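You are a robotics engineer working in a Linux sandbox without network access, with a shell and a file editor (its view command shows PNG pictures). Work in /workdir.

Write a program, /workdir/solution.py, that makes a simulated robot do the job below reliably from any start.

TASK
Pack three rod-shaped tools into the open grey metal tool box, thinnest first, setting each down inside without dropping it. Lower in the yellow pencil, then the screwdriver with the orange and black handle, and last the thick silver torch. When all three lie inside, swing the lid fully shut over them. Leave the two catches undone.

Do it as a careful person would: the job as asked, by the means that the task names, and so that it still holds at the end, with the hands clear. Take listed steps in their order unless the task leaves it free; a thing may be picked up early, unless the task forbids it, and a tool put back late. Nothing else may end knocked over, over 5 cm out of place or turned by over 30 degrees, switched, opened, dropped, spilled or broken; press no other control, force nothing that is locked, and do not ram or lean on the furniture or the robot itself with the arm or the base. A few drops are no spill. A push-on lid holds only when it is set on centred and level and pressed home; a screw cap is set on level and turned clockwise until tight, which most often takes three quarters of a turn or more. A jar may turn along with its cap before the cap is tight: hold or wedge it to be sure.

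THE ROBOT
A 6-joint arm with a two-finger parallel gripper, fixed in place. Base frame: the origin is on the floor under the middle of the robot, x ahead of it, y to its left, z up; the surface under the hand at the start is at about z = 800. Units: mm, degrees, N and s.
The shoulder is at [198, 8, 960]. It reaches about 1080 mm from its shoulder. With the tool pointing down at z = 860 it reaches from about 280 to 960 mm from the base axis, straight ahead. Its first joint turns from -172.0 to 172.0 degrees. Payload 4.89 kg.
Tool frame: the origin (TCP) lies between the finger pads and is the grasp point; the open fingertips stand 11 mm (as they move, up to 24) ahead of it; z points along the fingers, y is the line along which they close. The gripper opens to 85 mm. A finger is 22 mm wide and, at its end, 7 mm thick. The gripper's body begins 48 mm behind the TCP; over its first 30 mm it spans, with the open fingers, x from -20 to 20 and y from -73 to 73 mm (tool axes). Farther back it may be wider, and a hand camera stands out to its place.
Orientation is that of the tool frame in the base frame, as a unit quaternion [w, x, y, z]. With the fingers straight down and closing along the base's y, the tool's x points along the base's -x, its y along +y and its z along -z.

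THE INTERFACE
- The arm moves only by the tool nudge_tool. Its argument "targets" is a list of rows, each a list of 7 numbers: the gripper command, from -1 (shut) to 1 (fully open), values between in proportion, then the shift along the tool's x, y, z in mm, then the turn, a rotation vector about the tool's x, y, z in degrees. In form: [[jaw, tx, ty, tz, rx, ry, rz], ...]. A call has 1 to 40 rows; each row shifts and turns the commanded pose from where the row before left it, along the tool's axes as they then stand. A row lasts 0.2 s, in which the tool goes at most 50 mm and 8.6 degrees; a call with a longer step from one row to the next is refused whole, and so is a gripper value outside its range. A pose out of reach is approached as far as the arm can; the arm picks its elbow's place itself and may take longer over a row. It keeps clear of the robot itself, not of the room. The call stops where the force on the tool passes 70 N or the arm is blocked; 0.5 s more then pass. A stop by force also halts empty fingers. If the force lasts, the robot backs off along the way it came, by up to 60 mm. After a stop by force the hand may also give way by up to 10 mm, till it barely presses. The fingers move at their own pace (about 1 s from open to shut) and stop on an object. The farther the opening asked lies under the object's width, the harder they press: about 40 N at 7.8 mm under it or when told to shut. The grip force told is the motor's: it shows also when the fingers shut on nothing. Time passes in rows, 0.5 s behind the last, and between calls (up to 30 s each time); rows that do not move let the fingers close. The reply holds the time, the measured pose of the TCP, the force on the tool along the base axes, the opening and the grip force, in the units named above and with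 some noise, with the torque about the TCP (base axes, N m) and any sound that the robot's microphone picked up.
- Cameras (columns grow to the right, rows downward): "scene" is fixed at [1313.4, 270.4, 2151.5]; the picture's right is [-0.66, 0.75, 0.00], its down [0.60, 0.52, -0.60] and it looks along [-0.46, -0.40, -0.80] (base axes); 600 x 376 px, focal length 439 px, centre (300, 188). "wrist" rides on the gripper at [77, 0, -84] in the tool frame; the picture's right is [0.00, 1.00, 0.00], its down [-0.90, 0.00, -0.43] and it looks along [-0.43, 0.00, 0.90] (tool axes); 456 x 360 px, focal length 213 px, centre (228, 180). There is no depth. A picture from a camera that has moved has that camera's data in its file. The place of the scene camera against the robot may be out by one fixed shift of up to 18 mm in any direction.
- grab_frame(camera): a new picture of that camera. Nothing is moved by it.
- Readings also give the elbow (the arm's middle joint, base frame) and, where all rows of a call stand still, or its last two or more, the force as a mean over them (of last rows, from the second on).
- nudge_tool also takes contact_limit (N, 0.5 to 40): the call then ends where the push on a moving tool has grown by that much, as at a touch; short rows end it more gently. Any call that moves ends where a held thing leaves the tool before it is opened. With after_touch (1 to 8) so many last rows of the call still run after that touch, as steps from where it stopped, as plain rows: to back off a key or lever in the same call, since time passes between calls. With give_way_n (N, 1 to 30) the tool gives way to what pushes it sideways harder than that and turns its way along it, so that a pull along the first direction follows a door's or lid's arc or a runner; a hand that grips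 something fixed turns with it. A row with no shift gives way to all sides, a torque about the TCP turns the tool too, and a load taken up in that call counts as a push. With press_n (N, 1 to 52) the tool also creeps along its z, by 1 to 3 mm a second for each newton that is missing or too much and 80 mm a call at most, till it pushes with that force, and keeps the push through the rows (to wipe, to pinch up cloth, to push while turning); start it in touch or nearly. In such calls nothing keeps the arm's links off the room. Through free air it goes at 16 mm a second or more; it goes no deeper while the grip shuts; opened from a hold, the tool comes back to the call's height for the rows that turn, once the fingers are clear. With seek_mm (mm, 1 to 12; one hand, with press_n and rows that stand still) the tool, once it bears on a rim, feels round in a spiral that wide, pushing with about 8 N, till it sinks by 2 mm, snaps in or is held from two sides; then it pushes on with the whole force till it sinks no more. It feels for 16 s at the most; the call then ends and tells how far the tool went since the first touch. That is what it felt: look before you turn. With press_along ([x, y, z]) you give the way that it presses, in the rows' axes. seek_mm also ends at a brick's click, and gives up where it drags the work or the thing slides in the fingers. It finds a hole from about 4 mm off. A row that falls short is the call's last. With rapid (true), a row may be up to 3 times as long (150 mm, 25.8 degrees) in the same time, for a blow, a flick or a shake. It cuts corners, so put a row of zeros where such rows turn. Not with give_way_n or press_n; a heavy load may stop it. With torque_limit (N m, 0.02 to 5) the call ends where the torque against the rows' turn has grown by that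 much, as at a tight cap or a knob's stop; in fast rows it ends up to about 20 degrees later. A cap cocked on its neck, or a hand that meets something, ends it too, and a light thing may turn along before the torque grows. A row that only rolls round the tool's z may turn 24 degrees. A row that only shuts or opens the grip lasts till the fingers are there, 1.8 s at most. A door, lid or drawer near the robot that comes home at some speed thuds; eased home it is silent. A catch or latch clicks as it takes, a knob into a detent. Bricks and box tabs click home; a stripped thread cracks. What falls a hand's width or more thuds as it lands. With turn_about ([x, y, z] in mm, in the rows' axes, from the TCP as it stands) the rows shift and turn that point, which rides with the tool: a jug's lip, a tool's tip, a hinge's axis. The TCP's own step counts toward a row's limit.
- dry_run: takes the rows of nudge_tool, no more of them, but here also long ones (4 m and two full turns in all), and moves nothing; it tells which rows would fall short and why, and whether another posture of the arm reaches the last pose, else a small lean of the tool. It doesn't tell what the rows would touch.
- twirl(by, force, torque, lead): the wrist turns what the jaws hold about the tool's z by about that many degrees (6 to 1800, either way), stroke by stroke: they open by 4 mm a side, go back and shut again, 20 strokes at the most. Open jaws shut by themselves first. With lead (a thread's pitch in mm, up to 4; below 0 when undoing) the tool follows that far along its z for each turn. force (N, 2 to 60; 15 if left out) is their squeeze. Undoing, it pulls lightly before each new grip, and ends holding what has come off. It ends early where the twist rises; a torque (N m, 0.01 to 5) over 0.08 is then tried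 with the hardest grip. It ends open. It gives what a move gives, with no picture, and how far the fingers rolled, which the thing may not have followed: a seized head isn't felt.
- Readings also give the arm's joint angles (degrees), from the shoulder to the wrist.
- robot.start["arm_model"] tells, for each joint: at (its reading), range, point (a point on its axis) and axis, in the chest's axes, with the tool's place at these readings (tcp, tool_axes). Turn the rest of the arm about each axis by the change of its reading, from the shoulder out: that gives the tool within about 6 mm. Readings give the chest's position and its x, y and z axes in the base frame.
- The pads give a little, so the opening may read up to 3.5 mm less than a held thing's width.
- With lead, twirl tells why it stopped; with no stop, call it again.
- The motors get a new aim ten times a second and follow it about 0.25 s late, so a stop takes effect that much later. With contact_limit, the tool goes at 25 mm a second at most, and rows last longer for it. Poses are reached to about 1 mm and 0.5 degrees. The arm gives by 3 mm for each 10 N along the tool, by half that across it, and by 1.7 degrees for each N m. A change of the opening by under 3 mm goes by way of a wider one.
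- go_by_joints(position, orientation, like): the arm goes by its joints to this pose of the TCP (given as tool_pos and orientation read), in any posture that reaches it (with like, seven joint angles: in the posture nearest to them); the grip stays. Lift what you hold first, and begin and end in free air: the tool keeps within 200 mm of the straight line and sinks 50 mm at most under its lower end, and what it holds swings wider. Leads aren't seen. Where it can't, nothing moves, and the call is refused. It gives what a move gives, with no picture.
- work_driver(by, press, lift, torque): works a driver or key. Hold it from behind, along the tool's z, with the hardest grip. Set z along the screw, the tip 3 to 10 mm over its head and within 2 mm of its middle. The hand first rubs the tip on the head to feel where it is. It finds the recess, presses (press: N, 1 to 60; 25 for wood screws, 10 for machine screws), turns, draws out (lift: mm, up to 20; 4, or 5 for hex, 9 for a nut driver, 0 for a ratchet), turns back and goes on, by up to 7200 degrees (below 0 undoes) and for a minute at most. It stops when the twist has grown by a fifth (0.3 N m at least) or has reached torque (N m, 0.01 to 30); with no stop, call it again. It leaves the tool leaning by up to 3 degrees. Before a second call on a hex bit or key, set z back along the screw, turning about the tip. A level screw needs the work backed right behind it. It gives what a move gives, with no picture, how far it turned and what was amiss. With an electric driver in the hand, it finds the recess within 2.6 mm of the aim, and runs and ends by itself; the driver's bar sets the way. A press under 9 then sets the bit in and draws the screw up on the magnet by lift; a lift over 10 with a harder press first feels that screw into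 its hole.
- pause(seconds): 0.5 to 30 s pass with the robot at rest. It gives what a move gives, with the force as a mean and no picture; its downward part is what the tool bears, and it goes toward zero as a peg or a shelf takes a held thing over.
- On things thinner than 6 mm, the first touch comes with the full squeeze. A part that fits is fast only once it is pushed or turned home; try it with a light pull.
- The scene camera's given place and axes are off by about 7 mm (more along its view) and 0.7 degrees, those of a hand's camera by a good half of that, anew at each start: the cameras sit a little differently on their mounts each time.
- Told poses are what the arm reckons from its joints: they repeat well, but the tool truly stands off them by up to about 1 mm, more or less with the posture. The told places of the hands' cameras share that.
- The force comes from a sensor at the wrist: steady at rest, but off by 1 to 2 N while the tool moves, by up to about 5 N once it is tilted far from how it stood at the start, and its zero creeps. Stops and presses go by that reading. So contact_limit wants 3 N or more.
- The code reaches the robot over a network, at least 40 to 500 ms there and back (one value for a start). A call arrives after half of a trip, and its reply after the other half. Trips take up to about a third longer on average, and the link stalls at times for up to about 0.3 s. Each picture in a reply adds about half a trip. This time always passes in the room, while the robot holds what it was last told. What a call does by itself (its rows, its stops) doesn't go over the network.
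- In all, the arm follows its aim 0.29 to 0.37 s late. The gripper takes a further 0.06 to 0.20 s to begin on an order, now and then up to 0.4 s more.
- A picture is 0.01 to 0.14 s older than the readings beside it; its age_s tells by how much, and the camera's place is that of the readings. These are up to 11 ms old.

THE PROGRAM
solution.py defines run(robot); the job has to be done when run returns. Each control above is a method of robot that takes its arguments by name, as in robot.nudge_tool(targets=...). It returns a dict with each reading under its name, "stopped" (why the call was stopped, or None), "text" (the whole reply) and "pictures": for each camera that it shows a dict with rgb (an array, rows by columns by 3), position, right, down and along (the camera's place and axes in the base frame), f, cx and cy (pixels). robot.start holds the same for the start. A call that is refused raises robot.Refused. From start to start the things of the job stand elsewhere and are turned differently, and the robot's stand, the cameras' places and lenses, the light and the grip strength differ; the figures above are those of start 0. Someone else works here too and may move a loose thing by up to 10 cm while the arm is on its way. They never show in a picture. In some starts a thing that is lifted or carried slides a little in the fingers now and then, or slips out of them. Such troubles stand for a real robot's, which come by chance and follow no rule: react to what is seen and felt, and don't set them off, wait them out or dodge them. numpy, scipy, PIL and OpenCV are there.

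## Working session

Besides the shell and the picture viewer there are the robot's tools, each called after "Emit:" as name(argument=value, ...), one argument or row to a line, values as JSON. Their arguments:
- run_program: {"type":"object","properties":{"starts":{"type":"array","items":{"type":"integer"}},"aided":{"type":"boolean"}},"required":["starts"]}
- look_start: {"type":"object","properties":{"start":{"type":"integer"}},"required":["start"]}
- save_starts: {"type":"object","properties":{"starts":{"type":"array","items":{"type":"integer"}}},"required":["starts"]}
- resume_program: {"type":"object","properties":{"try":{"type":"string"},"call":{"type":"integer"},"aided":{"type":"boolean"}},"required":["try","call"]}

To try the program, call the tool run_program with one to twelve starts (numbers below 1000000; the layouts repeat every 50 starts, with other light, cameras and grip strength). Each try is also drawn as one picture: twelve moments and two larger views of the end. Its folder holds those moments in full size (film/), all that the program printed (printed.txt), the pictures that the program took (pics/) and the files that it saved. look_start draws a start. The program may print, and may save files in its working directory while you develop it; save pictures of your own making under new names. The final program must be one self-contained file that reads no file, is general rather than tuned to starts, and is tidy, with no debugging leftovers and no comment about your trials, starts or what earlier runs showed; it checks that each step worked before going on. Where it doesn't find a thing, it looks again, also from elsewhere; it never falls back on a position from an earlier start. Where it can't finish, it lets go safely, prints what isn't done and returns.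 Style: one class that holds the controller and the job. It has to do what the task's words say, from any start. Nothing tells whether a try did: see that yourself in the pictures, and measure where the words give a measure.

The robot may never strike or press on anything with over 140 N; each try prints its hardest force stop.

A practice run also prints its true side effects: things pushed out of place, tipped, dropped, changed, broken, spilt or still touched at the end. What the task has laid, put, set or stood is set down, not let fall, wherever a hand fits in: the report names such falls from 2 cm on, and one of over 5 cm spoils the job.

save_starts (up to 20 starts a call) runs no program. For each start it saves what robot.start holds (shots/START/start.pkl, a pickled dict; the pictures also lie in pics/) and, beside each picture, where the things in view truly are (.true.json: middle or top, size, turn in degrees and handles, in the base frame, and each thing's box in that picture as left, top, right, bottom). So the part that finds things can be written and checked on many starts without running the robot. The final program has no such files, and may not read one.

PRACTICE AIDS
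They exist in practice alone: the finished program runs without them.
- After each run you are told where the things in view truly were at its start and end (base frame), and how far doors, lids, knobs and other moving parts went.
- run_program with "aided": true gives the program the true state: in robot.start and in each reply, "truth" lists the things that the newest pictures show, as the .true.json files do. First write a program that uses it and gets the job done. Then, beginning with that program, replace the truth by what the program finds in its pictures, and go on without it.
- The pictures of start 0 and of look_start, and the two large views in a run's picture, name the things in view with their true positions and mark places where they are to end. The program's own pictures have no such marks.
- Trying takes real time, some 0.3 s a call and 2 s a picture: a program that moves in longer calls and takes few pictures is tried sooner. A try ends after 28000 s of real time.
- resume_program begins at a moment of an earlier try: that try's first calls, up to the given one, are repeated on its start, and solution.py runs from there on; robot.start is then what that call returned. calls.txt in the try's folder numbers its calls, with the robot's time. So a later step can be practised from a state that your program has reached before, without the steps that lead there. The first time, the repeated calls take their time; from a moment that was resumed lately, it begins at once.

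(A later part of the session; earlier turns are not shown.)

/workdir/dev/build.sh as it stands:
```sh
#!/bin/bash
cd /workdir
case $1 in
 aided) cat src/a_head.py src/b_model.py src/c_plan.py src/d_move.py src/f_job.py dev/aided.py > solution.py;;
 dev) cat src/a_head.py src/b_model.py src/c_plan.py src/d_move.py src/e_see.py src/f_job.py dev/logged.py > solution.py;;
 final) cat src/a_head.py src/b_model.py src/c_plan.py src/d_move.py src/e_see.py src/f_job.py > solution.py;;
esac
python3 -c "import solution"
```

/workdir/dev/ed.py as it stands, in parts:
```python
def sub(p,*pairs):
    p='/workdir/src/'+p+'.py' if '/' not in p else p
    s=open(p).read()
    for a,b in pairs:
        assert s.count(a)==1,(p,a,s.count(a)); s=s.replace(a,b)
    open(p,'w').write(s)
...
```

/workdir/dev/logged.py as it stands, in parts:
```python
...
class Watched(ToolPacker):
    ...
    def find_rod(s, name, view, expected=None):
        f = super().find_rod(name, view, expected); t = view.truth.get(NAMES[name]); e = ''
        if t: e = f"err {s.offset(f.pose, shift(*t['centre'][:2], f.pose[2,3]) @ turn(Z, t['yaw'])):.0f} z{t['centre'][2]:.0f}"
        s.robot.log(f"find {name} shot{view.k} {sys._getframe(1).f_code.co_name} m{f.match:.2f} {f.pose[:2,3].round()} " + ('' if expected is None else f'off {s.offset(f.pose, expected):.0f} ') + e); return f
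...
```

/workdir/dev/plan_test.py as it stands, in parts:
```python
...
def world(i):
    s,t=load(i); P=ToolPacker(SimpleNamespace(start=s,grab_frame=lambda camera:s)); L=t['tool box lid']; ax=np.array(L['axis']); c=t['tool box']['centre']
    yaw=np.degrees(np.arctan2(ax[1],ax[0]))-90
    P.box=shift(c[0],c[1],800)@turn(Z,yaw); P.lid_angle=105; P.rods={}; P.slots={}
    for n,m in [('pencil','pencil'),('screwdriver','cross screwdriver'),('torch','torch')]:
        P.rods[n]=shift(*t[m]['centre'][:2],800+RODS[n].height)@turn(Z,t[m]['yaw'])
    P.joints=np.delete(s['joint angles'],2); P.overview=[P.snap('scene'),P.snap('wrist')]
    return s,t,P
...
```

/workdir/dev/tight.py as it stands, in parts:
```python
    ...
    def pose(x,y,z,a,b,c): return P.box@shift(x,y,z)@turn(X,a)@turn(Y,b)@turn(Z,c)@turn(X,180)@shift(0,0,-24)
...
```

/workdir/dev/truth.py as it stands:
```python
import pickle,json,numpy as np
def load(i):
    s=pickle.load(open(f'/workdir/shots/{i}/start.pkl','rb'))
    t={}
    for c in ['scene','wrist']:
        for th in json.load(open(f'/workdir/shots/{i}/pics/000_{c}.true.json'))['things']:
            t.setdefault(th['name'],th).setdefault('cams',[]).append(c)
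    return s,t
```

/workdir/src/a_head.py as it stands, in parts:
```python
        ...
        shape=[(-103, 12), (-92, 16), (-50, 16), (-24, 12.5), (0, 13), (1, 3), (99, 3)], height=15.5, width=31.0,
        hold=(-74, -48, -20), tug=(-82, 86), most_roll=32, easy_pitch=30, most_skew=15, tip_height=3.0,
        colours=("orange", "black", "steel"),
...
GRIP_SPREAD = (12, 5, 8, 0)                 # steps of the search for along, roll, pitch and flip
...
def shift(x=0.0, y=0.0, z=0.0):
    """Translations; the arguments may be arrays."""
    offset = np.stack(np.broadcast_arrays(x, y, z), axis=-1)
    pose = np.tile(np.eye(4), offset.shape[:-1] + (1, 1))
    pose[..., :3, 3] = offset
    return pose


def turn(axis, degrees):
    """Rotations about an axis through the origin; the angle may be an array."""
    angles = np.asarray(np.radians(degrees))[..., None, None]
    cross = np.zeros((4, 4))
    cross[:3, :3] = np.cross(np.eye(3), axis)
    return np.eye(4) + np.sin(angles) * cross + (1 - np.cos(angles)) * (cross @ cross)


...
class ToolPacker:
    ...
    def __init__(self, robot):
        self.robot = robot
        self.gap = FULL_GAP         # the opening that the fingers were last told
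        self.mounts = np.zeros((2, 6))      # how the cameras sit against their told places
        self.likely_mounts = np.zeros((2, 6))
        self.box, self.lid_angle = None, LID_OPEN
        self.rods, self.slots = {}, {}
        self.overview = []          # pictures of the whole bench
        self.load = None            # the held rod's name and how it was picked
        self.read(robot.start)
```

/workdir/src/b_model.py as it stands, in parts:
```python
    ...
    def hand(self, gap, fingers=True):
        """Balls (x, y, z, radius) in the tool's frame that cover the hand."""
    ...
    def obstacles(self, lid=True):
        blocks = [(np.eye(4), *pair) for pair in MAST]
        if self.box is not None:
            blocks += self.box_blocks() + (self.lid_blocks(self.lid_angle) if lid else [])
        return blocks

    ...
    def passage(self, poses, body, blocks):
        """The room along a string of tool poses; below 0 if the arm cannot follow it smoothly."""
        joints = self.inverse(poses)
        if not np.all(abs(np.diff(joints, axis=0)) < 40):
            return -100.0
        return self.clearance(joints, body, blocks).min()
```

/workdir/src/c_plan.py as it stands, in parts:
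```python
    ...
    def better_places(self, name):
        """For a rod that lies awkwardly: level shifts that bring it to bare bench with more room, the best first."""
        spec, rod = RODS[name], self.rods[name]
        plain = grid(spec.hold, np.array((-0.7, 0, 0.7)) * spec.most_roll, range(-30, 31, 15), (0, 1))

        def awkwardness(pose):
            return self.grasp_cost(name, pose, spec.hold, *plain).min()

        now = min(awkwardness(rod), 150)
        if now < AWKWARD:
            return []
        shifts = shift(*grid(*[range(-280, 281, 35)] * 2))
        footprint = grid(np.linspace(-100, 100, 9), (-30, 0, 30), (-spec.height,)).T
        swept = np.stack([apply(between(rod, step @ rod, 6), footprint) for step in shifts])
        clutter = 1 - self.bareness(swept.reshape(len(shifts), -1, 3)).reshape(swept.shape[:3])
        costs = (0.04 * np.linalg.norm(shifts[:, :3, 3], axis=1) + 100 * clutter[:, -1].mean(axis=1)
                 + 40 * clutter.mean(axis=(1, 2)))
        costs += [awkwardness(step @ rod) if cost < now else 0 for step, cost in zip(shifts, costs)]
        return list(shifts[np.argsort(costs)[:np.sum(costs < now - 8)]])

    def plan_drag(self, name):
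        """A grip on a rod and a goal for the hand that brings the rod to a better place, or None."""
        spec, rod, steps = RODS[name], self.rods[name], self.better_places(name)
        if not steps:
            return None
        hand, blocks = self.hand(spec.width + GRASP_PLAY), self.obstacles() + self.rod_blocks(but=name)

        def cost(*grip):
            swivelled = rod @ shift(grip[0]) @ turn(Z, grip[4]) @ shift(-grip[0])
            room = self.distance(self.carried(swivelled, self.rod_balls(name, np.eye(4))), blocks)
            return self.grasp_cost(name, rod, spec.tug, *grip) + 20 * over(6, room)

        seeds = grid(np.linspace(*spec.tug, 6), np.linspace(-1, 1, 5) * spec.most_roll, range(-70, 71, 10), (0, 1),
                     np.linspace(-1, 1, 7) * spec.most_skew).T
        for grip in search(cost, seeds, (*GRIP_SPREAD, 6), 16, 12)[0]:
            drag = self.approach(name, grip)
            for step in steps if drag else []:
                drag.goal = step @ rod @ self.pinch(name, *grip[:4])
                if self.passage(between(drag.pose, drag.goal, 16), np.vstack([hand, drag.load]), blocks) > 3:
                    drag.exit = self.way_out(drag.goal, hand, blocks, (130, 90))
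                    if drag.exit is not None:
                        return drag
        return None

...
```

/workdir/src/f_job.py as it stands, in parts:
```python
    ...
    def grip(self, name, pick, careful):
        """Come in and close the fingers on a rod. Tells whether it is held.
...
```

```bash
cd /workdir; cat src/f_job.py; cat dev/logged.py; cat dev/plan_test.py; cat dev/ed.py
```

```text
    # ------------------------------------------------------------------ looking around

    def view_from(self, route):
        """A list with a picture from the end of a route; empty if the arm did not get there."""
        if not route or not self.travel(route):
            return []
        self.set_gap(FULL_GAP)
        return [self.snap("wrist")]

    def survey(self):
        """Pictures of the whole bench, from the hand held high and from the fixed camera."""
        views = [self.snap("scene")]
        for posture in SURVEY if self.joints[0] < SURVEY[1][0] else SURVEY[::-1]:
            views += self.view_from(self.route(np.array(posture, float), self.hand(self.gap)))
        self.overview = views + [self.snap("scene")]
        return self.overview

    def views_of_box(self):
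        """Pictures of the box from two sides."""
        marks = np.vstack([apply(self.box, grid((-BOX_X, BOX_X), (-BOX_Y, BOX_Y), (BOX_Z + 4,)).T),
                           apply(self.lid_pose(self.lid_angle), grid((LID_REACH,), (-BOX_Y, BOX_Y), (0,)).T)])
        marks[:, 2] = np.maximum(marks[:, 2], BENCH + BOX_Z + (self.lid_angle < LID_TIPS) * (LID_DEPTH + 4))
        return self.view_from(self.plan_look(marks, 380)) + self.view_from(self.plan_look(marks, 380, self.pose))

    def seek_box(self):
        """Find the box anywhere on the bench and calibrate the cameras on it. Returns the pictures."""
        views = []
        for _ in range(3):
            views = views[-2:] + self.survey()
            self.calibrate([view for view in views if view.on_hand])
            self.find_box(views)
            close = self.views_of_box()
            views += close
            self.fit_box(views, (8, 5, 3, 2, 2), calibrate=True)
            if close and self.box_support(close, self.lid_angle) > BOX_SEEN:
                return views
        raise Stuck("the tool box was not found")

    def check_box(self):
        """Measure the box and its lid anew, in case they have moved. Returns the pictures."""
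        views = self.views_of_box()
        if views:
            box, angle = self.box, self.lid_angle
            for reaches in ((3, 2), (14, 10, 7, 4, 2, 2)):
                self.lid_angle = max(LID_ANGLES, key=lambda a: self.box_support(views, a) + 0.03 * (a == angle))
                self.fit_box(views, reaches)
                if self.box_support(views, self.lid_angle) > BOX_SEEN:
                    return views
            self.box, self.lid_angle = box, angle
        return self.seek_box()

    def sightings(self, name, views):
        """Different places where a rod may lie in the pictures, the likeliest first."""
        found = sorted((self.find_rod(name, view) for view in views), key=lambda seen: -seen.match)
        places = [seen.pose[:3, 3] for seen in found]
        return [seen.pose for i, seen in enumerate(found) if seen.match > ROD_GLIMPSED
                and all(np.linalg.norm(places[i] - place) > 80 for place in places[:i])]

    def locate(self, name, laid):
        """Find a rod by a close look: where it was last seen, or else wherever it may be.

        A rod that was felt to be laid in the box counts as lying there unless it is clearly seen elsewhere.
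        """
        def guesses():
            if name in self.rods:
                yield self.rods[name]
            yield from self.sightings(name, self.survey())
            yield from (self.box @ shift(x, y, 10) @ turn(Z, 90) for x, y in HIDING_PLACES)

        doubtful = []
        for guess in guesses():
            for look in range(3):
                marks = apply(guess, np.array([(-95, 0, 0), (-45, 0, 0), (0, 30, 0), (0, -30, 0), (45, 0, 0), (95, 0, 0)]))
                views = self.view_from(self.plan_look(marks, 270, self.pose if look else None))
                seen = views and self.find_rod(name, views[0])
                if not seen or seen.match < ROD_GLIMPSED:
                    break
                if np.linalg.norm((seen.pose - guess)[:3, 3]) < 110:
                    if seen.match > ROD_SEEN:
                        self.rods[name] = seen.pose
                        return
                    if seen.match > ROD_LIKELY:
                        doubtful.append(seen)
                guess = seen.pose
        if not laid:
            if not doubtful:
                raise Stuck(f"the {name} was not found")
            self.rods[name] = max(doubtful, key=lambda seen: seen.match).pose

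    def still_there(self, name):
        seen = self.find_rod(name, self.snap("wrist"), self.rods[name])
        return seen.match > ROD_LOST and self.offset(seen.pose, self.rods[name]) < 14

    # ------------------------------------------------------------------ the job

    def holds(self):
        return self.gap == 0 and self.opening > 3

    def grip(self, name, pick, careful):
        """Come in and close the fingers on a rod. Tells whether it is held.

        When careful, the hand draws back if it sees that the rod has been moved.
        """
        girth = self.girth(name, pick.grip[0])
        self.set_gap(min(self.gap, girth + GRASP_PLAY))
        if not self.travel(pick.route):
            return False
        self.set_gap(girth + GRASP_PLAY)
        near = shift(*(50 * unit((pick.hover - pick.pose)[:3, 3]))) @ pick.pose
        for pose in (near, pick.pose):
            self.move([pose], step=12, contact_limit=10)
            if apart(self.pose, pose)[0] > 4 or careful and not self.still_there(name):
                break
        else:
            if RODS[name].height < 5:
                self.move([shift(0, 0, -4) @ pick.pose], step=1, contact_limit=4)
                self.move([shift(0, 0, 1) @ self.pose])
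            self.set_gap(0.0)
            if self.holds() and 0.85 * girth - 3.5 < self.opening < RODS[name].width + 8:
                self.load = name, pick
                return True
            self.set_gap(girth + GRASP_PLAY)
        self.move([pick.hover], step=20)
        return False

    def set_down(self, pose, hover, short=np.inf):
        """Lower the held rod until it bears on the ground, let go and draw back.

        It is not let go if something stops it more than short before the pose. Tells whether it was set down.
        """
        name, pick = self.load
        way = unit(pose[:3, 3] - self.pose[:3, 3])
        self.move([pose, shift(0, 0, -3) @ pose], step=12, contact_limit=5 if RODS[name].height < 5 else 10)
        arrived = self.holds() and dot(pose[:3, 3] - self.pose[:3, 3], way) < short
        if arrived:
            self.move([shift(0, 0, 2.0) @ self.pose])
            self.set_gap(self.girth(name, pick.grip[0]) + RELEASE_PLAY)
            self.load = None
        self.move([hover], step=15)
        return arrived

    def let_go(self):
        """Put a rod that is still in the fingers back where it was taken from."""
        if self.load and self.holds():
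            pick = self.load[1]
            if apart(self.pose, pick.pose)[0] > apart(pick.hover, pick.pose)[0]:
                route = self.route(self.inverse(pick.hover), np.vstack([self.hand(self.opening), pick.load]))
                if not route or not self.travel(route, step=35):
                    return
            self.set_down(pick.pose, pick.hover)
        self.load = None

    def drag_out(self, name, drag):
        """Draw the gripped rod out to where there is room, just clear of the bench, and let go of it there."""
        lift = shift(0, 0, DRAG_HEIGHT)
        arrived = self.move([lift @ drag.pose, lift @ drag.goal], step=8, contact_limit=12)
        low = drag.goal if arrived else shift(0, 0, drag.pose[2, 3] - self.pose[2, 3]) @ self.pose
        self.rods[name] = low @ np.linalg.inv(self.pinch(name, *drag.grip[:4]))
        if self.holds():
            self.set_down(low, drag.exit if arrived else lift @ low)
        if not arrived:
            self.move([lift @ drag.pose, drag.hover], step=12, contact_limit=12)
        self.load = None

    def lay_in(self, name, pick, allowance):
        """Carry the gripped rod over the box and set it down inside. Tells whether that was done.

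        allowance is by how much the rod may come to rest higher than planned.
        """
        if self.move([between(pick.pose, pick.hover, 4)[0]], step=8) and self.holds():
            placing = pick.placing
            if self.move([pick.hover], step=20) and self.holds() and self.travel(placing.route, step=35) and self.holds():
                if self.distance(self.rod_balls(name, placing.rod), self.rod_blocks(but=name)) < 2:
                    allowance = np.inf
                if self.set_down(placing.pose, placing.hover, min(allowance, MOST_SETTLING - placing.settle)):
                    self.rods[name] = placing.rod
                    return True
        if not self.holds():
            self.rods[name] = self.lying(name, *self.pose[:2, 3], 0)
            if apart(self.pose, pick.pose)[0] < apart(pick.hover, pick.pose)[0]:
                self.move([pick.hover], step=20)
        self.let_go()
        return False

    def pack(self, name):
        """Get one rod into the box and see that it lies there."""
        self.slots.pop(name, None)
        tried, drags, layings, laid = [], 0, 0, False
        for _ in range(12):
            self.locate(name, laid)
            if self.in_box(self.rods[name][:3, 3]):
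                return
            laid = False
            drag = drags < 3 and self.plan_drag(name)
            pick = drag or self.plan_pick(name)
            if not pick:
                raise Stuck(f"the {name} is out of reach")
            unmoved = any(self.offset(self.rods[name], pose) < 8 for pose in tried)
            tried.append(self.rods[name])
            drags += bool(drag)
            if not self.grip(name, pick, careful=not unmoved):
                continue
            if drag:
                self.drag_out(name, drag)
                continue
            layings += 1
            laid = self.lay_in(name, pick, allowance=12 * layings)
            if self.load:
                break
            for view in self.check_box()[-2:]:
                seen = self.find_rod(name, view, self.rods[name])
                if laid and seen.match > ROD_GLIMPSED and self.in_box(seen.pose[:3, 3]):
                    self.rods[name] = seen.pose
                    return
        raise Stuck(f"the {name} could not be laid in the box")

    def swing_lid(self):
        """Take the lid along its arc and ease it home."""
        angles = np.r_[np.arange(self.lid_angle, 12, -2.5), np.arange(12, 8, -1), np.arange(8, -0.6, -0.4)]
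        for _, style, option in self.lid_swings()[:12]:
            poses, gaps = (v[0] for v in self.swing_poses(angles, style, *option))
            wide = gaps[0] if style == "fork" else gaps[0] + 20
            route = self.route(self.inverse(poses[0] @ shift(0, 0, -LID_APPROACH)), self.hand(max(wide, self.gap)))
            if route:
                break
        else:
            raise Stuck("the lid is out of reach")
        if not self.travel(route):
            return
        self.set_gap(wide)
        if self.move([poses[0]], step=10, contact_limit=8):
            if style != "fork":
                gaps = gaps - 5 * (np.ones_like(gaps) if style == "bar" else angles >= LID_TIPS)
                self.set_gap(gaps[0])
            reached = 0
            for _ in range(3):
                if reached < len(poses) - 1:
                    self.move(poses[reached + 1:], gaps=gaps[reached + 1:], contact_limit=25)
                    reached = np.argmin([apart(self.pose, pose)[0] for pose in poses])
            if angles[reached] < 2 and style != "bar":
                self.move([shift(0, 0, -4) @ poses[-1]], step=2, contact_limit=8)
            self.lid_angle = angles[reached] if angles[reached] > LID_TIPS else 0
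        self.set_gap(max(self.gap, wide))
        self.move([self.pose @ shift(0, 0, -LID_APPROACH)], step=12)

    def shut_lid(self):
        for _ in range(4):
            if self.lid_angle > LID_TIPS:
                self.swing_lid()
            self.check_box()
            if self.lid_angle == 0:
                return
        raise Stuck("the lid did not shut")

    def do_job(self):
        steps = [f"{name} into the box" for name in RODS] + ["shut the lid"]
        try:
            views = self.seek_box()
            for name in RODS:
                self.rods.update((name, pose) for pose in self.sightings(name, views)[:1])
            self.reserve_slots(list(RODS)[1:])
            for name in RODS:
                self.pack(name)
                steps.pop(0)
            self.shut_lid()
            print("The three tools lie in the box and its lid is shut.")
        except (Stuck, self.robot.Refused) as trouble:
            print(f"Stopped: {trouble}. Not done: {', '.join(steps)}.")
            self.let_go()


def run(robot):
    ToolPacker(robot).do_job()


import pickle, time, sys
class Logged:
    def __init__(s, robot):
        s.r = robot; s.start = robot.start; s.Refused = robot.Refused; s.t = 0; s.n = 0
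    def nudge_tool(s, **kw):
        o = s.r.nudge_tool(**kw); s.t = o['time_s']; s.n += 1; s.last = o
        extra = [l for l in o['text'].split('\n') if 'heard' in l]
        who = next(f for f in (sys._getframe(k).f_code.co_name for k in (2, 3, 4)) if f not in ('move', 'travel'))
        s.log(f"  #{s.n} {who} rows{len(kw['targets'])} lim{kw.get('contact_limit')} -> {np.round(o['tool_pos'],1)} F{np.round(o['force'],1)} gap{o['finger_gap']} {(o['stopped'] or '')[:60]} {extra or ''}",
              bool(extra or (o['stopped'] and 'changed by' not in o['stopped'])))
        return o
    def grab_frame(s, **kw):
        s.n += 1; s.frame = s.r.grab_frame(**kw); return s.frame
    def log(s, text, loud=False):
        open('log.txt', 'a').write(f'{s.t:6.1f} {text}\n')
        if loud: print(f'{s.t:.0f} {text}'[:200])

NAMES = {'pencil': 'pencil', 'screwdriver': 'cross screwdriver', 'torch': 'torch'}
class Watched(ToolPacker):
    shots = []; doing = None; truth = {}
    def snap(s, camera):
        v = super().snap(camera); o = s.robot.frame
        s.truth = v.truth = {t['name']: t for t in o.get('truth', [])}; v.k = len(s.shots)
        tag = '/'.join(sys._getframe(k).f_code.co_name for k in (2, 1))
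        s.shots.append(dict(pic=o['pictures'][camera], truth=v.truth, camera=camera, tool=s.pose, joints=s.joints, gap=s.gap, opening=s.opening, tag=tag, doing=s.doing, box=s.box, mounts=s.mounts.copy(), lid=s.lid_angle, rods=dict(s.rods)))
        return v
    def pack(s, name):
        s.doing = name; super().pack(name); s.doing = None
    def boxlog(s, what, views):
        e = ''
        if 'tool box lid' in s.truth:
            L = s.truth['tool box lid']; a = np.degrees(np.arctan2(L['axis'][1], L['axis'][0])) - 90
            a += 0.5 * ((s.truth['tool box']['yaw'] - a + 90) % 180 - 90)
            d = np.linalg.inv(shift(*s.truth['tool box']['centre'][:2], BENCH) @ turn(Z, a)) @ s.box
            e = f"err {d[:2,3].round(1)} {np.degrees(np.arctan2(d[1,0],d[0,0])):.1f} true lid {L['now']}"
        s.robot.log(f'{what} {s.box[:2,3].round(1)} lid {s.lid_angle} support {s.box_support(views[-2:], s.lid_angle):.2f} {e}'); return views
    def seek_box(s): return s.boxlog('seek_box', super().seek_box())
    def check_box(s): return s.boxlog('check_box', super().check_box())
    def find_rod(s, name, view, expected=None):
        f = super().find_rod(name, view, expected); t = view.truth.get(NAMES[name]); e = ''
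        if t: e = f"err {s.offset(f.pose, shift(*t['centre'][:2], f.pose[2,3]) @ turn(Z, t['yaw'])):.0f} z{t['centre'][2]:.0f}"
        s.robot.log(f"find {name} shot{view.k} {sys._getframe(1).f_code.co_name} m{f.match:.2f} {f.pose[:2,3].round()} " + ('' if expected is None else f'off {s.offset(f.pose, expected):.0f} ') + e); return f
    def plan_pick(s, name):
        p = super().plan_pick(name)
        s.robot.log(f'pick {name} ' + (f'{p.grip.round()} {p.placing.place.round()} {p.placing.pose[:3,3].round()} settle{p.placing.settle:.0f}' if p else 'none')); return p
    def plan_drag(s, name):
        p = super().plan_drag(name)
        if p: s.robot.log(f'DRAG {name} {p.grip.round()} {(p.goal-p.pose)[:2,3].round()}', True)
        return p
    def grip(s, name, *a, **k):
        ok = super().grip(name, *a, **k)
        if not ok: s.robot.log(f'PICK FAILED {name}', True)
        return ok
    def lay_in(s, name, *a, **k):
        ok = super().lay_in(name, *a, **k)
        if not ok: s.robot.log(f'LAY FAILED {name}', True)
        return ok
    def set_down(s, *a):
        name = s.load[0]; s.snap('wrist'); t = s.truth.get(NAMES[name])
        if t:
            ex = s.pose @ np.linalg.inv(s.pinch(name, *s.load[1].grip[:4])); d = (np.array(t['centre']) - ex[:3,3]) @ ex[:3,:3]
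            s.robot.log(f"inhand {name} err {d.round()} yaw {(t['yaw'] - np.degrees(np.arctan2(ex[1,0], ex[0,0])) + 90) % 180 - 90:.0f}", np.linalg.norm(d) > 8)
        return super().set_down(*a)
    def lid_swings(s):
        w = super().lid_swings()
        s.robot.log(f'swing {w[0][1]} {w[0][2][:,0]}' if w else 'no swing'); return w

def run(robot):
    t0 = time.time()
    try:
        Watched(Logged(robot)).do_job()
    finally:
        pickle.dump(Watched.shots, open('shots.pkl', 'wb')); print(f'real {time.time()-t0:.0f}s')
import sys,time; sys.path.insert(0,'/workdir/dev')
from truth import load
exec(''.join(open(f'/workdir/src/{n}.py').read() for n in ['a_head','b_model','c_plan','d_move','e_see']))
cv2.setNumThreads(1)
def world(i):
    s,t=load(i); P=ToolPacker(SimpleNamespace(start=s,grab_frame=lambda camera:s)); L=t['tool box lid']; ax=np.array(L['axis']); c=t['tool box']['centre']
    yaw=np.degrees(np.arctan2(ax[1],ax[0]))-90
    P.box=shift(c[0],c[1],800)@turn(Z,yaw); P.lid_angle=105; P.rods={}; P.slots={}
    for n,m in [('pencil','pencil'),('screwdriver','cross screwdriver'),('torch','torch')]:
        P.rods[n]=shift(*t[m]['centre'][:2],800+RODS[n].height)@turn(Z,t[m]['yaw'])
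    P.joints=np.delete(s['joint angles'],2); P.overview=[P.snap('scene'),P.snap('wrist')]
    return s,t,P
f=lambda z:','.join(str(int(v)) for v in z)
def one(i):
    s,t,P=world(i); out=f'{i:2d}'; t0=time.time()
    P.reserve_slots(['screwdriver','torch'])
    for n in RODS:
        P.slots.pop(n,None); out+=' |'
        for _ in range(2):
            d=P.plan_drag(n)
            if not d: break
            out+=f' DRAG({f(d.grip)} by {f((d.goal-d.pose)[:2,3]@P.box[:2,:2])})'; P.rods[n]=d.goal@np.linalg.inv(P.pinch(n,*d.grip[:4])); P.joints=P.inverse(d.exit)
        g=P.plan_pick(n); p=None
        if g:
            P.joints=g.route[-1]; p=g.placing
            r1=P.passage(g.pose[None],P.hand(RODS[n].width+24),P.obstacles())
        if p:
            P.rods[n]=P.box@shift(*p.place[:2],3+RODS[n].height)@turn(Z,p.place[2]); P.joints=p.route[-1]
            r2=P.passage(p.pose[None],np.vstack([P.hand(RODS[n].width+14),P.rod_balls(n,np.linalg.inv(p.pose)@p.rod)]),P.obstacles())
            sp=P.distance(P.rod_balls(n,P.rods[n]),P.rod_blocks(but=n))
            out+=f' {f(g.grip[:3])}'+(f' r{r1:.0f}' if r1<15 else '')+'>'+(f' L{p.settle:.0f}' if p.settle>2 else '')+(f' r{r2:.0f}' if r2<12 else '')+(f' s{sp:.0f}' if sp<4 else '')
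        else: out+=' FAIL'+('p' if g else 'g')
    return out+f' {time.time()-t0:.0f}s'
if __name__=='__main__':
    from multiprocessing import Pool
    for o in Pool(2).imap(one,map(int,sys.argv[1:]) if len(sys.argv)>1 else range(50)): print(o,flush=True)
def sub(p,*pairs):
    p='/workdir/src/'+p+'.py' if '/' not in p else p
    s=open(p).read()
    for a,b in pairs:
        assert s.count(a)==1,(p,a,s.count(a)); s=s.replace(a,b)
    open(p,'w').write(s)
def block(p,start,end,new):
    p='/workdir/src/'+p+'.py' if '/' not in p else p
    s=open(p).read(); assert s.count(start)==1,(start,s.count(start)); a=s.index(start); b=s.index(end,a+1) if end else len(s)
    open(p,'w').write(s[:a]+new+s[b:])
```

```bash
cd /workdir; cp -r src dev/src_v3; cat > /tmp/e1.py <<'EOF'
import sys; sys.path.insert(0,'/workdir/dev')
from ed import *
sub('c_plan',
("""        costs += [awkwardness(step @ rod) if cost < now else 0 for step, cost in zip(shifts, costs)]
""","""        costs[clutter[:, -1].mean(axis=1) > 0.15] = np.inf
        costs += [awkwardness(step @ rod) if cost < now else 0 for step, cost in zip(shifts, costs)]
"""),
("np.vstack([hand, drag.load]), blocks) > 3:","np.vstack([hand, drag.load]), blocks) > 1:"))
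sub('f_job',
("""                seen = views and self.find_rod(name, views[0])
""","""                self.overview += views
                seen = views and self.find_rod(name, views[0])
"""))
sub('a_head',("self.overview = []          # pictures of the whole bench","self.overview = []          # pictures of the bench"))
EOF
python3 /tmp/e1.py; cat dev/t2.py; cat dev/t3.py; cat runs/022_start162/log.txt | tail -30
```

```text
from plan_test import *
s,t,P=world(12); n='screwdriver'; spec=RODS[n]; rod=P.rods[n]; P.rods.pop('pencil')
print('box',P.box[:3,3],'steps',len(P.better_places(n)))
r=np.random.default_rng(0)
seeds=np.c_[r.uniform((70,-35,40),(92,35,80),(60000,3)),r.integers(0,2,60000),r.uniform(-35,35,60000)]
def parts(g):
    j=P.inverse(rod@P.pinch(n,*g)); out={}
    for nm,body in (('wide',P.hand(55)),('narrow',P.hand(30))):
        out[nm]=P.clearance(j,body,P.obstacles())
    return j,out
j,o=parts(seeds.T); ok=o['narrow']>0
print(ok.sum())
for lo,hi in ((-82,20),(20,60),(60,70),(70,80),(80,86),(86,92)):
    m=ok&(seeds[:,0]>lo)&(seeds[:,0]<=hi)&(P.bite(n,seeds[:,0],seeds[:,1])>4)
    for sk in (15,30,45):
        mm=m&(abs(seeds[:,4])<sk)
        if mm.any():
            i=np.flatnonzero(mm)[np.argmax(o['narrow'][mm])]; print(lo,hi,sk,mm.sum(),seeds[i].round(),'room',o['narrow'][i].round(),o['wide'][i].round(),j[i].round())
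from plan_test import *
s,t,P=world(12); n='screwdriver'; spec=RODS[n]; rod=P.rods[n]; P.rods.pop('pencil')
for g in [(86,22,71,1,2),(80,22,71,1,2),(80,0,60,1,0),(75,20,60,1,0),(75,-30,70,1,-20),(60,20,60,1,0)]:
    j=P.inverse((rod@P.pinch(n,*g))[None]); 
    if np.isnan(j).any(): print(g,'nan'); continue
    pose,links=P.forward(j); B=np.concatenate([links,P.carried(pose,P.hand(30))],axis=1)[0]
    d=np.array([[P.distance(b[None],[k]) for k in P.obstacles()] for b in B]); o=np.dstack(np.unravel_index(np.argsort(d,axis=None),d.shape))[0][:4]
    print(g,j.round(),[(int(a),int(b),round(float(d[a,b])),apply(np.linalg.inv(P.box),B[a:a+1,:3])[0].round().tolist()) for a,b in o],links.shape)
  87.8   #24 nudge_tool rows5 limNone -> [ 288.5 -353.4  858.1] F[ 0.1  0.2 -0.2] gap7.3  
  89.9   #25 nudge_tool rows5 limNone -> [ 288.9 -353.2  956.2] F[-0.2  0.1  0. ] gap7.3  
  98.1   #26 nudge_tool rows36 limNone -> [ 339.3 -642.  1062.8] F[0.3 0.5 0.3] gap7.3  
  98.1 inhand pencil err [1. 0. 1.] yaw 0
 109.6   #28 nudge_tool rows21 lim5 -> [ 338.9 -644.4  827.4] F[0.1 0.4 0.8] gap7.3 stopped in row 21: the force on the tool changed by as much  
 110.8   #29 nudge_tool rows1 limNone -> [ 338.9 -644.2  829.2] F[-0.1  0.6  0.4] gap7.3  
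 112.2   #30 nudge_tool rows1 limNone -> [ 338.9 -644.3  829.3] F[-0.6  0.2  0.3] gap21.9  
 116.5   #31 nudge_tool rows16 limNone -> [ 338.7 -644.2 1061.5] F[ 0.6 -0.1  0.2] gap21.9  
 126.2   #32 nudge_tool rows40 limNone -> [ 441.6 -637.9 1258.8] F[0.6 0.2 0.3] gap21.9  
 128.5   #33 nudge_tool rows6 limNone -> [ 455.1 -627.5 1287.6] F[1.3 0.2 1.3] gap21.9  
 130.7   #34 nudge_tool rows1 limNone -> [ 455.1 -627.  1287.5] F[1.2 0.4 1.5] gap85.3  
 138.2   #36 nudge_tool rows26 limNone -> [ 379.4 -669.8 1285.4] F[0.9 0.3 0.2] gap85.3  
 138.2 check_box [ 449.2 -650.4] lid 105 support 0.68 err [-0.6 -0.8] 0.1 true lid 105.0
 138.2 find pencil shot11 pack m0.69 [ 340. -642.] off 2 err 1 z807
 143.3   #39 nudge_tool rows10 limNone -> [ 323.  -296.5 1406.4] F[0.6 0.2 0.3] gap84.8  
 146.6   #41 nudge_tool rows9 limNone -> [ 456.1   40.  1406.6] F[ 0.8 -0.1  0.7] gap85.3  
 150.0   #43 nudge_tool rows9 limNone -> [ 260.2  342.3 1407.3] F[ 0.5  0.1 -0.1] gap85.3  
 150.0 find screwdriver shot13 <genexpr> m0.40 [ 609. -821.] err 119 z815
 150.0 find screwdriver shot14 <genexpr> m0.25 [1124. -385.] err 764 z815
 150.0 find screwdriver shot15 <genexpr> m0.23 [359. 378.] err 1261 z815
 150.0 find screwdriver shot16 <genexpr> m0.34 [893. 324.] err 1338 z815
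 150.0 find screwdriver shot17 <genexpr> m0.40 [ 609. -821.] err 119 z815
 163.6   #46 nudge_tool rows34 limNone -> [ 486.8 -602.2  983.8] F[0.  0.5 0.8] gap85.3  
 163.6 find screwdriver shot18 locate m0.39 [ 366. -655.] err 365 z815
 174.9   #48 nudge_tool rows40 limNone -> [ 152.1 -819.5 1040.9] F[-0.4  0.1  0. ] gap85.3  
 176.3   #49 nudge_tool rows2 limNone -> [ 178.6 -852.8  973.5] F[-0.5 -0.5  0.7] gap84.8  
 176.3 find screwdriver shot19 locate m0.26 [ 309. -653.] err 369 z815
 181.1   #51 nudge_tool rows10 limNone -> [ 354.8 -931.3  970.7] F[ 1.4 -0.9  1.3] gap85.3  
 181.1 find screwdriver shot20 locate m0.83 [ 516. -836.] err 3 z815
 181.1 pick screwdriver none
```

```bash
cd /workdir/dev; cat > t4.py <<'EOF'
from plan_test import *
def one(k):
    s,t,P=world(12); n='screwdriver'; P.rods.pop('pencil'); r=np.random.default_rng(k)
    P.box=P.box@shift(*r.normal(0,1,2))@turn(Z,r.normal(0,.2)); P.rods[n]=P.rods[n]@shift(*r.normal(0,2,2))@turn(Z,r.normal(0,.7))
    t0=time.time(); d=P.plan_drag(n)
    return f'{k} '+(f'{d.grip.round()} {(d.goal-d.pose)[:2,3].round()} room {P.passage(d.pose[None],P.hand(55),P.obstacles()):.1f}' if d else 'none')+f' {time.time()-t0:.0f}s'
if __name__=='__main__':
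    from multiprocessing import Pool
    for o in Pool(2).imap(one,range(16)): print(o,flush=True)
EOF
OMP_NUM_THREADS=1 python3 t4.py
```

```text
0 [86.  5. 72.  1. -8.] [-245.   -0.] room 3.5 8s
1 [86. 25. 72.  1.  3.] [-245.  -35.] room 4.4 3s
2 [86. 31. 72.  1.  5.] [-245.  -34.] room 1.9 1s
3 [86. 23. 71.  1.  4.] [-245.  -35.] room 2.0 5s
4 [86. 17. 69.  1. -0.] [-210.  -35.] room 5.1 4s
5 none 11s
6 [86. 21. 70.  1. -0.] [-245.   -0.] room 5.0 2s
7 [86. -0. 71.  1. -8.] [-245.   -1.] room 1.3 10s
8 [86. 25. 71.  1.  6.] [-245.  -34.] room 3.4 5s
9 [86. 21. 69.  1.  0.] [-210.  -35.] room 5.0 1s
10 [86. 24. 70.  1.  5.] [-245.  -34.] room 4.6 5s
11 [ 86.   1.  71.   1. -10.] [-245.   -1.] room 3.5 10s
12 [86. 19. 68.  1.  0.] [-210.  -35.] room 5.1 3s
13 [86. 25. 72.  1.  3.] [-245.    0.] room 3.1 4s
14 none 2s
15 [86. 25. 71.  1.  3.] [-245.  -35.] room 4.0 5s
```

View /workdir/runs/022_start112/film.png

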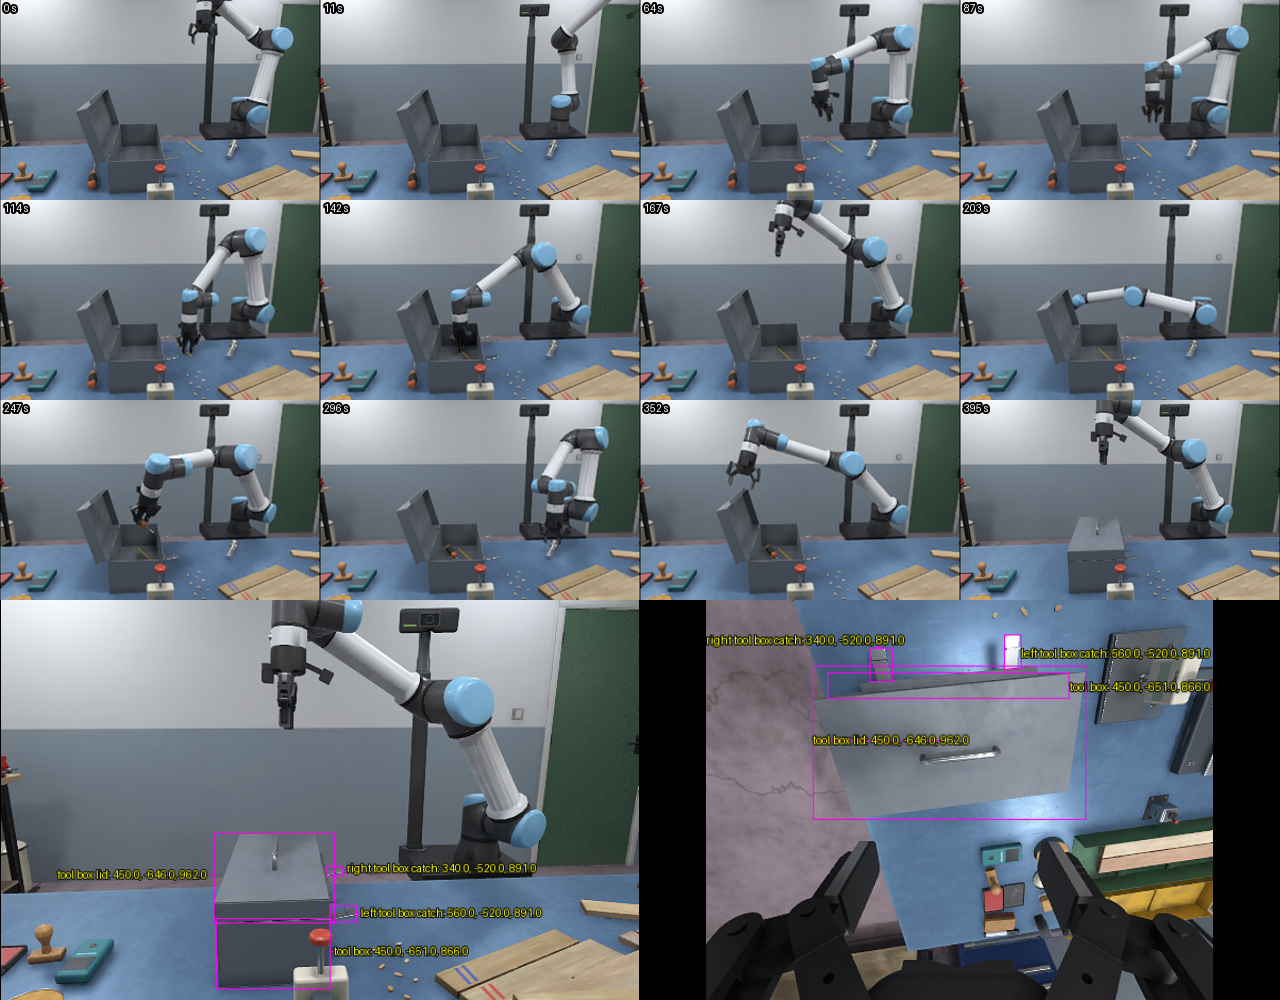

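```bash
cd /workdir/dev; cat > /tmp/e2.py <<'EOF'
import sys; sys.path.insert(0,'/workdir/dev')
from ed import *
sub('a_head',("tug=(-82, 86)","tug=(-82, 89)"))
sub('c_plan',("(*GRIP_SPREAD, 6), 16, 12)","(*GRIP_SPREAD, 6), 24, 16)"))
sub('f_job',("drags < 3","drags < 4"))
EOF
python3 /tmp/e2.py; OMP_NUM_THREADS=1 python3 t4.py
```

```text
0 [89. 18. 67.  1. -0.] [-245.  -35.] room 5.0 1s
1 [89. 20. 69.  1. -0.] [-245.  -35.] room 5.0 1s
2 [89. 28. 72.  1.  4.] [-245.    0.] room 3.9 4s
3 [89. 23. 72.  1.  5.] [-245.  -35.] room 4.5 10s
4 [89. 18. 64.  1.  5.] [-210.  -34.] room 5.0 1s
5 [89. 21. 68.  1.  1.] [-245.  -35.] room 5.1 1s
6 [89. 20. 66.  1.  0.] [-245.  -35.] room 5.0 1s
7 [89. 18. 69.  1.  0.] [-245.  -35.] room 5.0 3s
8 [89. 16. 71.  1. -2.] [-210.  -35.] room 5.0 7s
9 [89. 19. 66.  1.  0.] [-210.  -35.] room 5.0 1s
10 [89. 19. 68.  1.  0.] [-245.  -35.] room 5.0 1s
11 [89. 17. 67.  1. -0.] [-245.  -35.] room 5.1 1s
12 [89. 18. 65.  1.  0.] [-210.  -35.] room 5.0 1s
13 [89. 21. 71.  1.  1.] [-245.    0.] room 4.6 8s
14 [89. 25. 72.  1.  2.] [-245.    0.] room 2.1 4s
15 [89. 23. 69.  1.  2.] [-245.  -35.] room 5.0 1s
```

```bash
cd /workdir; dev/build.sh dev
```

```text
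(no output)
```

Emit:
run_program(
  starts=[162,164,212,214,264,223],
  aided=true,
)

```text
start 162: the program ran to its end; ended at 288 s after 90 calls; force stops 0; side effects: none; picture: runs/023_start162/film.png
truly, at the start (base frame, mm): pencil middle [288.0, -353.0, 804.0], turned 19.0 degrees; tool box middle [450.0, -651.0, 866.0], turned -90.0 degrees; cross screwdriver middle [519.0, -836.0, 815.0], turned -170.0 degrees; torch middle [369.0, -180.0, 822.0], turned 147.0 degrees; tool box lid middle [450.0, -810.0, 1025.0], turned to 105.0 degrees (shut 0.0, open 105.0)
truly, at the end (base frame, mm): pencil middle [341.0, -644.0, 807.0], turned 134.0 degrees; tool box middle [450.0, -651.0, 866.0], turned -90.0 degrees; cross screwdriver middle [521.0, -894.0, 815.0], turned -155.0 degrees; torch middle [369.0, -180.0, 822.0], turned 147.0 degrees; tool box lid middle [450.0, -810.0, 1025.0], turned to 105.0 degrees (shut 0.0, open 105.0); meter on key middle [528.0, -1020.0, 825.0], slid to -0.0 (shut 0.0, open 2.0); moisture meter middle [560.0, -1020.0, 813.0], turned -90.0 degrees; rubber stamp middle [530.0, -1110.0, 839.0], turned -82.0 degrees; right tool box catch middle [340.0, -520.0, 891.0], turned to 80.0 degrees (shut 0.0, open 80.0); ink pad middle [570.0, -1220.0, 808.0], turned -90.0 degrees
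truly, parts that move: tool box lid turns from 0 (shut) to 105 (open) degrees: 105 at the start, 105 to 105 on the way, 105 at the end; left tool box catch turns from 0 (shut) to 80 (open) degrees: 80 at the start, 80 to 80 on the way, 80 at the end; right tool box catch turns from 0 (shut) to 80 (open) degrees: 80 at the start, 80 to 80 on the way, 80 at the end; meter on key slides from 0 (shut) to 2 (open) mm: -0 at the start, -0 to -0 on the way, -0 at the end
181 DRAG screwdriver [89. 18. 66.  1.  0.] [-210.  -35.]
195 PICK FAILED screwdriver
200 DRAG screwdriver [89. 32. 60.  1. -6.] [-245.   34.]
222 PICK FAILED screwdriver
229 DRAG screwdriver [ 89.  32.  60.   1. -13.] [-246.   67.]
251 PICK FAILED screwdriver
258 DRAG screwdriver [ 89.  32.  60.   1. -12.] [-246.   68.]
280 PICK FAILED screwdriver
Stopped: the screwdriver is out of reach. Not done: screwdriver into the box, torch into the box, shut the lid.
real 259s

start 164: the program ran to its end; ended at 409 s after 123 calls; force stops 0; side effects: none; picture: runs/023_start164/film.png
truly, at the start (base frame, mm): pencil middle [267.0, -335.0, 804.0], turned 58.0 degrees; tool box middle [450.0, -651.0, 866.0], turned -90.0 degrees; cross screwdriver middle [465.0, -843.0, 815.0], turned 26.0 degrees; torch middle [353.0, -155.0, 822.0], turned 126.0 degrees; tool box lid middle [450.0, -810.0, 1025.0], turned to 105.0 degrees (shut 0.0, open 105.0)
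truly, at the end (base frame, mm): tool box middle [450.0, -650.0, 866.0], turned -90.0 degrees; tool box lid middle [450.0, -645.0, 962.0], turned to -0.0 degrees (shut 0.0, open 105.0); right tool box catch middle [340.0, -520.0, 891.0], turned to 80.0 degrees (shut 0.0, open 80.0); left tool box catch middle [560.0, -520.0, 891.0], turned to 80.0 degrees (shut 0.0, open 80.0)
truly, parts that move: tool box lid turns from 0 (shut) to 105 (open) degrees: 105 at the start, -0 to 105 on the way, -0 at the end; right tool box catch turns from 0 (shut) to 80 (open) degrees: 80 at the start, 80 to 80 on the way, 80 at the end; left tool box catch turns from 0 (shut) to 80 (open) degrees: 80 at the start, 80 to 80 on the way, 80 at the end; gauge plunger slides from 0 (shut) to 40 (open) mm: -0 at the start, -0 to -0 on the way, -0 at the end; meter on key slides from 0 (shut) to 2 (open) mm: -0 at the start, -0 to -0 on the way, -0 at the end
165 DRAG screwdriver [-82. -20.  46.   0.  -4.] [-175.   -1.]
195 inhand screwdriver err [ 8.  1. -1.] yaw 2
The three tools lie in the box and its lid is shut.
real 342s

start 212: the program ran to its end; ended at 426 s after 140 calls; force stops 0; side effects: none; picture: runs/023_start212/film.png
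truly, at the start (base frame, mm): pencil middle [288.0, -353.0, 804.0], turned 19.0 degrees; tool box middle [450.0, -651.0, 866.0], turned -90.0 degrees; cross screwdriver middle [519.0, -836.0, 815.0], turned -171.0 degrees; torch middle [369.0, -180.0, 822.0], turned 147.0 degrees; tool box lid middle [450.0, -810.0, 1025.0], turned to 105.0 degrees (shut 0.0, open 105.0)
truly, at the end (base frame, mm): tool box middle [450.0, -651.0, 866.0], turned -90.0 degrees; tool box lid middle [450.0, -646.0, 962.0], turned to -0.0 degrees (shut 0.0, open 105.0); right tool box catch middle [340.0, -520.0, 891.0], turned to 80.0 degrees (shut 0.0, open 80.0); left tool box catch middle [560.0, -520.0, 891.0], turned to 80.0 degrees (shut 0.0, open 80.0)
truly, parts that move: tool box lid turns from 0 (shut) to 105 (open) degrees: 105 at the start, 0 to 105 on the way, -0 at the end; left tool box catch turns from 0 (shut) to 80 (open) degrees: 80 at the start, 80 to 80 on the way, 80 at the end; right tool box catch turns from 0 (shut) to 80 (open) degrees: 80 at the start, 80 to 80 on the way, 80 at the end; meter on key slides from 0 (shut) to 2 (open) mm: -0 at the start, -0 to -0 on the way, -0 at the end; gauge plunger slides from 0 (shut) to 40 (open) mm: -0 at the start, -0 to -0 on the way, -0 at the end
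164 DRAG screwdriver [89. 21. 67.  1.  0.] [-210.  -35.]
200 DRAG screwdriver [85. 15. 10.  1.  0.] [  0. -70.]
The three tools lie in the box and its lid is shut.
real 405s

start 214: the program ran to its end; ended at 379 s after 119 calls; force stops 0; side effects: none; picture: runs/023_start214/film.png
truly, at the start (base frame, mm): pencil middle [267.0, -335.0, 804.0], turned 58.0 degrees; tool box middle [450.0, -651.0, 866.0], turned -90.0 degrees; cross screwdriver middle [465.0, -843.0, 815.0], turned 26.0 degrees; torch middle [353.0, -155.0, 822.0], turned 126.0 degrees; tool box lid middle [450.0, -810.0, 1025.0], turned to 105.0 degrees (shut 0.0, open 105.0)
truly, at the end (base frame, mm): tool box middle [450.0, -651.0, 866.0], turned -90.0 degrees; tool box lid middle [450.0, -646.0, 962.0], turned to -0.0 degrees (shut 0.0, open 105.0); right tool box catch middle [340.0, -520.0, 891.0], turned to 80.0 degrees (shut 0.0, open 80.0); left tool box catch middle [560.0, -520.0, 891.0], turned to 80.0 degrees (shut 0.0, open 80.0)
truly, parts that move: tool box lid turns from 0 (shut) to 105 (open) degrees: 105 at the start, -0 to 105 on the way, -0 at the end; left tool box catch turns from 0 (shut) to 80 (open) degrees: 80 at the start, 80 to 80 on the way, 80 at the end; right tool box catch turns from 0 (shut) to 80 (open) degrees: 80 at the start, 80 to 80 on the way, 80 at the end; meter on key slides from 0 (shut) to 2 (open) mm: -0 at the start, -0 to -0 on the way, -0 at the end; gauge plunger slides from 0 (shut) to 40 (open) mm: -0 at the start, -0 to -0 on the way, -0 at the end
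138 DRAG screwdriver [-82. -20.  47.   0.  -5.] [-140.   34.]
160 inhand screwdriver err [10. -3. -6.] yaw -1
188 PICK FAILED screwdriver
The three tools lie in the box and its lid is shut.
real 317s

start 264: the program ran to its end; ended at 183 s after 62 calls; force stops 0; side effects: none; picture: runs/023_start264/film.png
truly, at the start (base frame, mm): pencil middle [267.0, -335.0, 804.0], turned 58.0 degrees; tool box middle [450.0, -651.0, 866.0], turned -90.0 degrees; cross screwdriver middle [465.0, -843.0, 815.0], turned 26.0 degrees; torch middle [353.0, -155.0, 822.0], turned 126.0 degrees; tool box lid middle [450.0, -810.0, 1025.0], turned to 105.0 degrees (shut 0.0, open 105.0)
truly, at the end (base frame, mm): pencil middle [363.0, -670.0, 807.0], turned 144.0 degrees; tool box middle [450.0, -651.0, 866.0], turned -90.0 degrees; cross screwdriver middle [290.0, -810.0, 815.0], turned 34.0 degrees; torch middle [353.0, -155.0, 822.0], turned 126.0 degrees; tool box lid middle [450.0, -810.0, 1025.0], turned to 105.0 degrees (shut 0.0, open 105.0); right tool box catch middle [340.0, -520.0, 891.0], turned to 80.0 degrees (shut 0.0, open 80.0)
truly, parts that move: tool box lid turns from 0 (shut) to 105 (open) degrees: 105 at the start, 105 to 105 on the way, 105 at the end; left tool box catch turns from 0 (shut) to 80 (open) degrees: 80 at the start, 80 to 80 on the way, 80 at the end; right tool box catch turns from 0 (shut) to 80 (open) degrees: 80 at the start, 80 to 80 on the way, 80 at the end; meter on key slides from 0 (shut) to 2 (open) mm: -0 at the start, -0 to -0 on the way, -0 at the end
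132 DRAG screwdriver [-82. -20.  47.   0.  -4.] [-140.   34.]
141 PICK FAILED screwdriver
solution.py:464: RuntimeWarning: overflow encountered in multiply
  costs = (0.04 * np.linalg.norm(shifts[:, :3, 3], axis=1) + 100 * clutter[:, -1].mean(axis=1)
145 DRAG screwdriver [-82. -32.  56.   0. -15.] [-212.   66.]
170 inhand screwdriver err [ 6. 16. -6.] yaw 9
Stopped: the screwdriver is out of reach. Not done: screwdriver into the box, torch into the box, shut the lid.
real 203s

start 223: the program ran to its end; ended at 428 s after 127 calls; force stops 0; side effects: none; picture: runs/023_start223/film.png
truly, at the start (base frame, mm): pencil middle [650.0, -175.0, 804.0], turned 177.0 degrees; tool box middle [664.0, -382.0, 866.0], turned 77.0 degrees; cross screwdriver middle [564.0, -849.0, 815.0], turned 125.0 degrees; torch middle [696.0, -7.0, 822.0], turned 67.0 degrees; tool box lid middle [700.0, -226.0, 1025.0], turned to 105.0 degrees (shut 0.0, open 105.0)
truly, at the end (base frame, mm): tool box middle [664.0, -382.0, 866.0], turned 77.0 degrees; tool box lid middle [663.0, -387.0, 962.0], turned to -0.0 degrees (shut 0.0, open 105.0); left tool box catch middle [527.0, -484.0, 891.0], turned to 80.0 degrees (shut 0.0, open 80.0); right tool box catch middle [742.0, -534.0, 891.0], turned to 80.0 degrees (shut 0.0, open 80.0)
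truly, parts that move: tool box lid turns from 0 (shut) to 105 (open) degrees: 105 at the start, -0 to 105 on the way, -0 at the end; left tool box catch turns from 0 (shut) to 80 (open) degrees: 80 at the start, 80 to 80 on the way, 80 at the end; right tool box catch turns from 0 (shut) to 80 (open) degrees: 80 at the start, 80 to 80 on the way, 80 at the end; gauge plunger slides from 0 (shut) to 40 (open) mm: -0 at the start, -0 to -0 on the way, -0 at the end; meter on key slides from 0 (shut) to 2 (open) mm: -0 at the start, -0 to -0 on the way, -0 at the end
65 DRAG pencil [ -0.   1. -21.   0. -35.] [-36.  69.]
82 PICK FAILED pencil
90 DRAG pencil [  2.   1. -21.   0. -35.] [-36.  69.]
108 PICK FAILED pencil
116 DRAG pencil [  0.   1. -22.   0. -35.] [-36.  69.]
135 PICK FAILED pencil
143 DRAG pencil [  0.   1. -21.   0. -35.] [-36.  69.]
162 PICK FAILED pencil
The three tools lie in the box and its lid is shut.
real 343s
```

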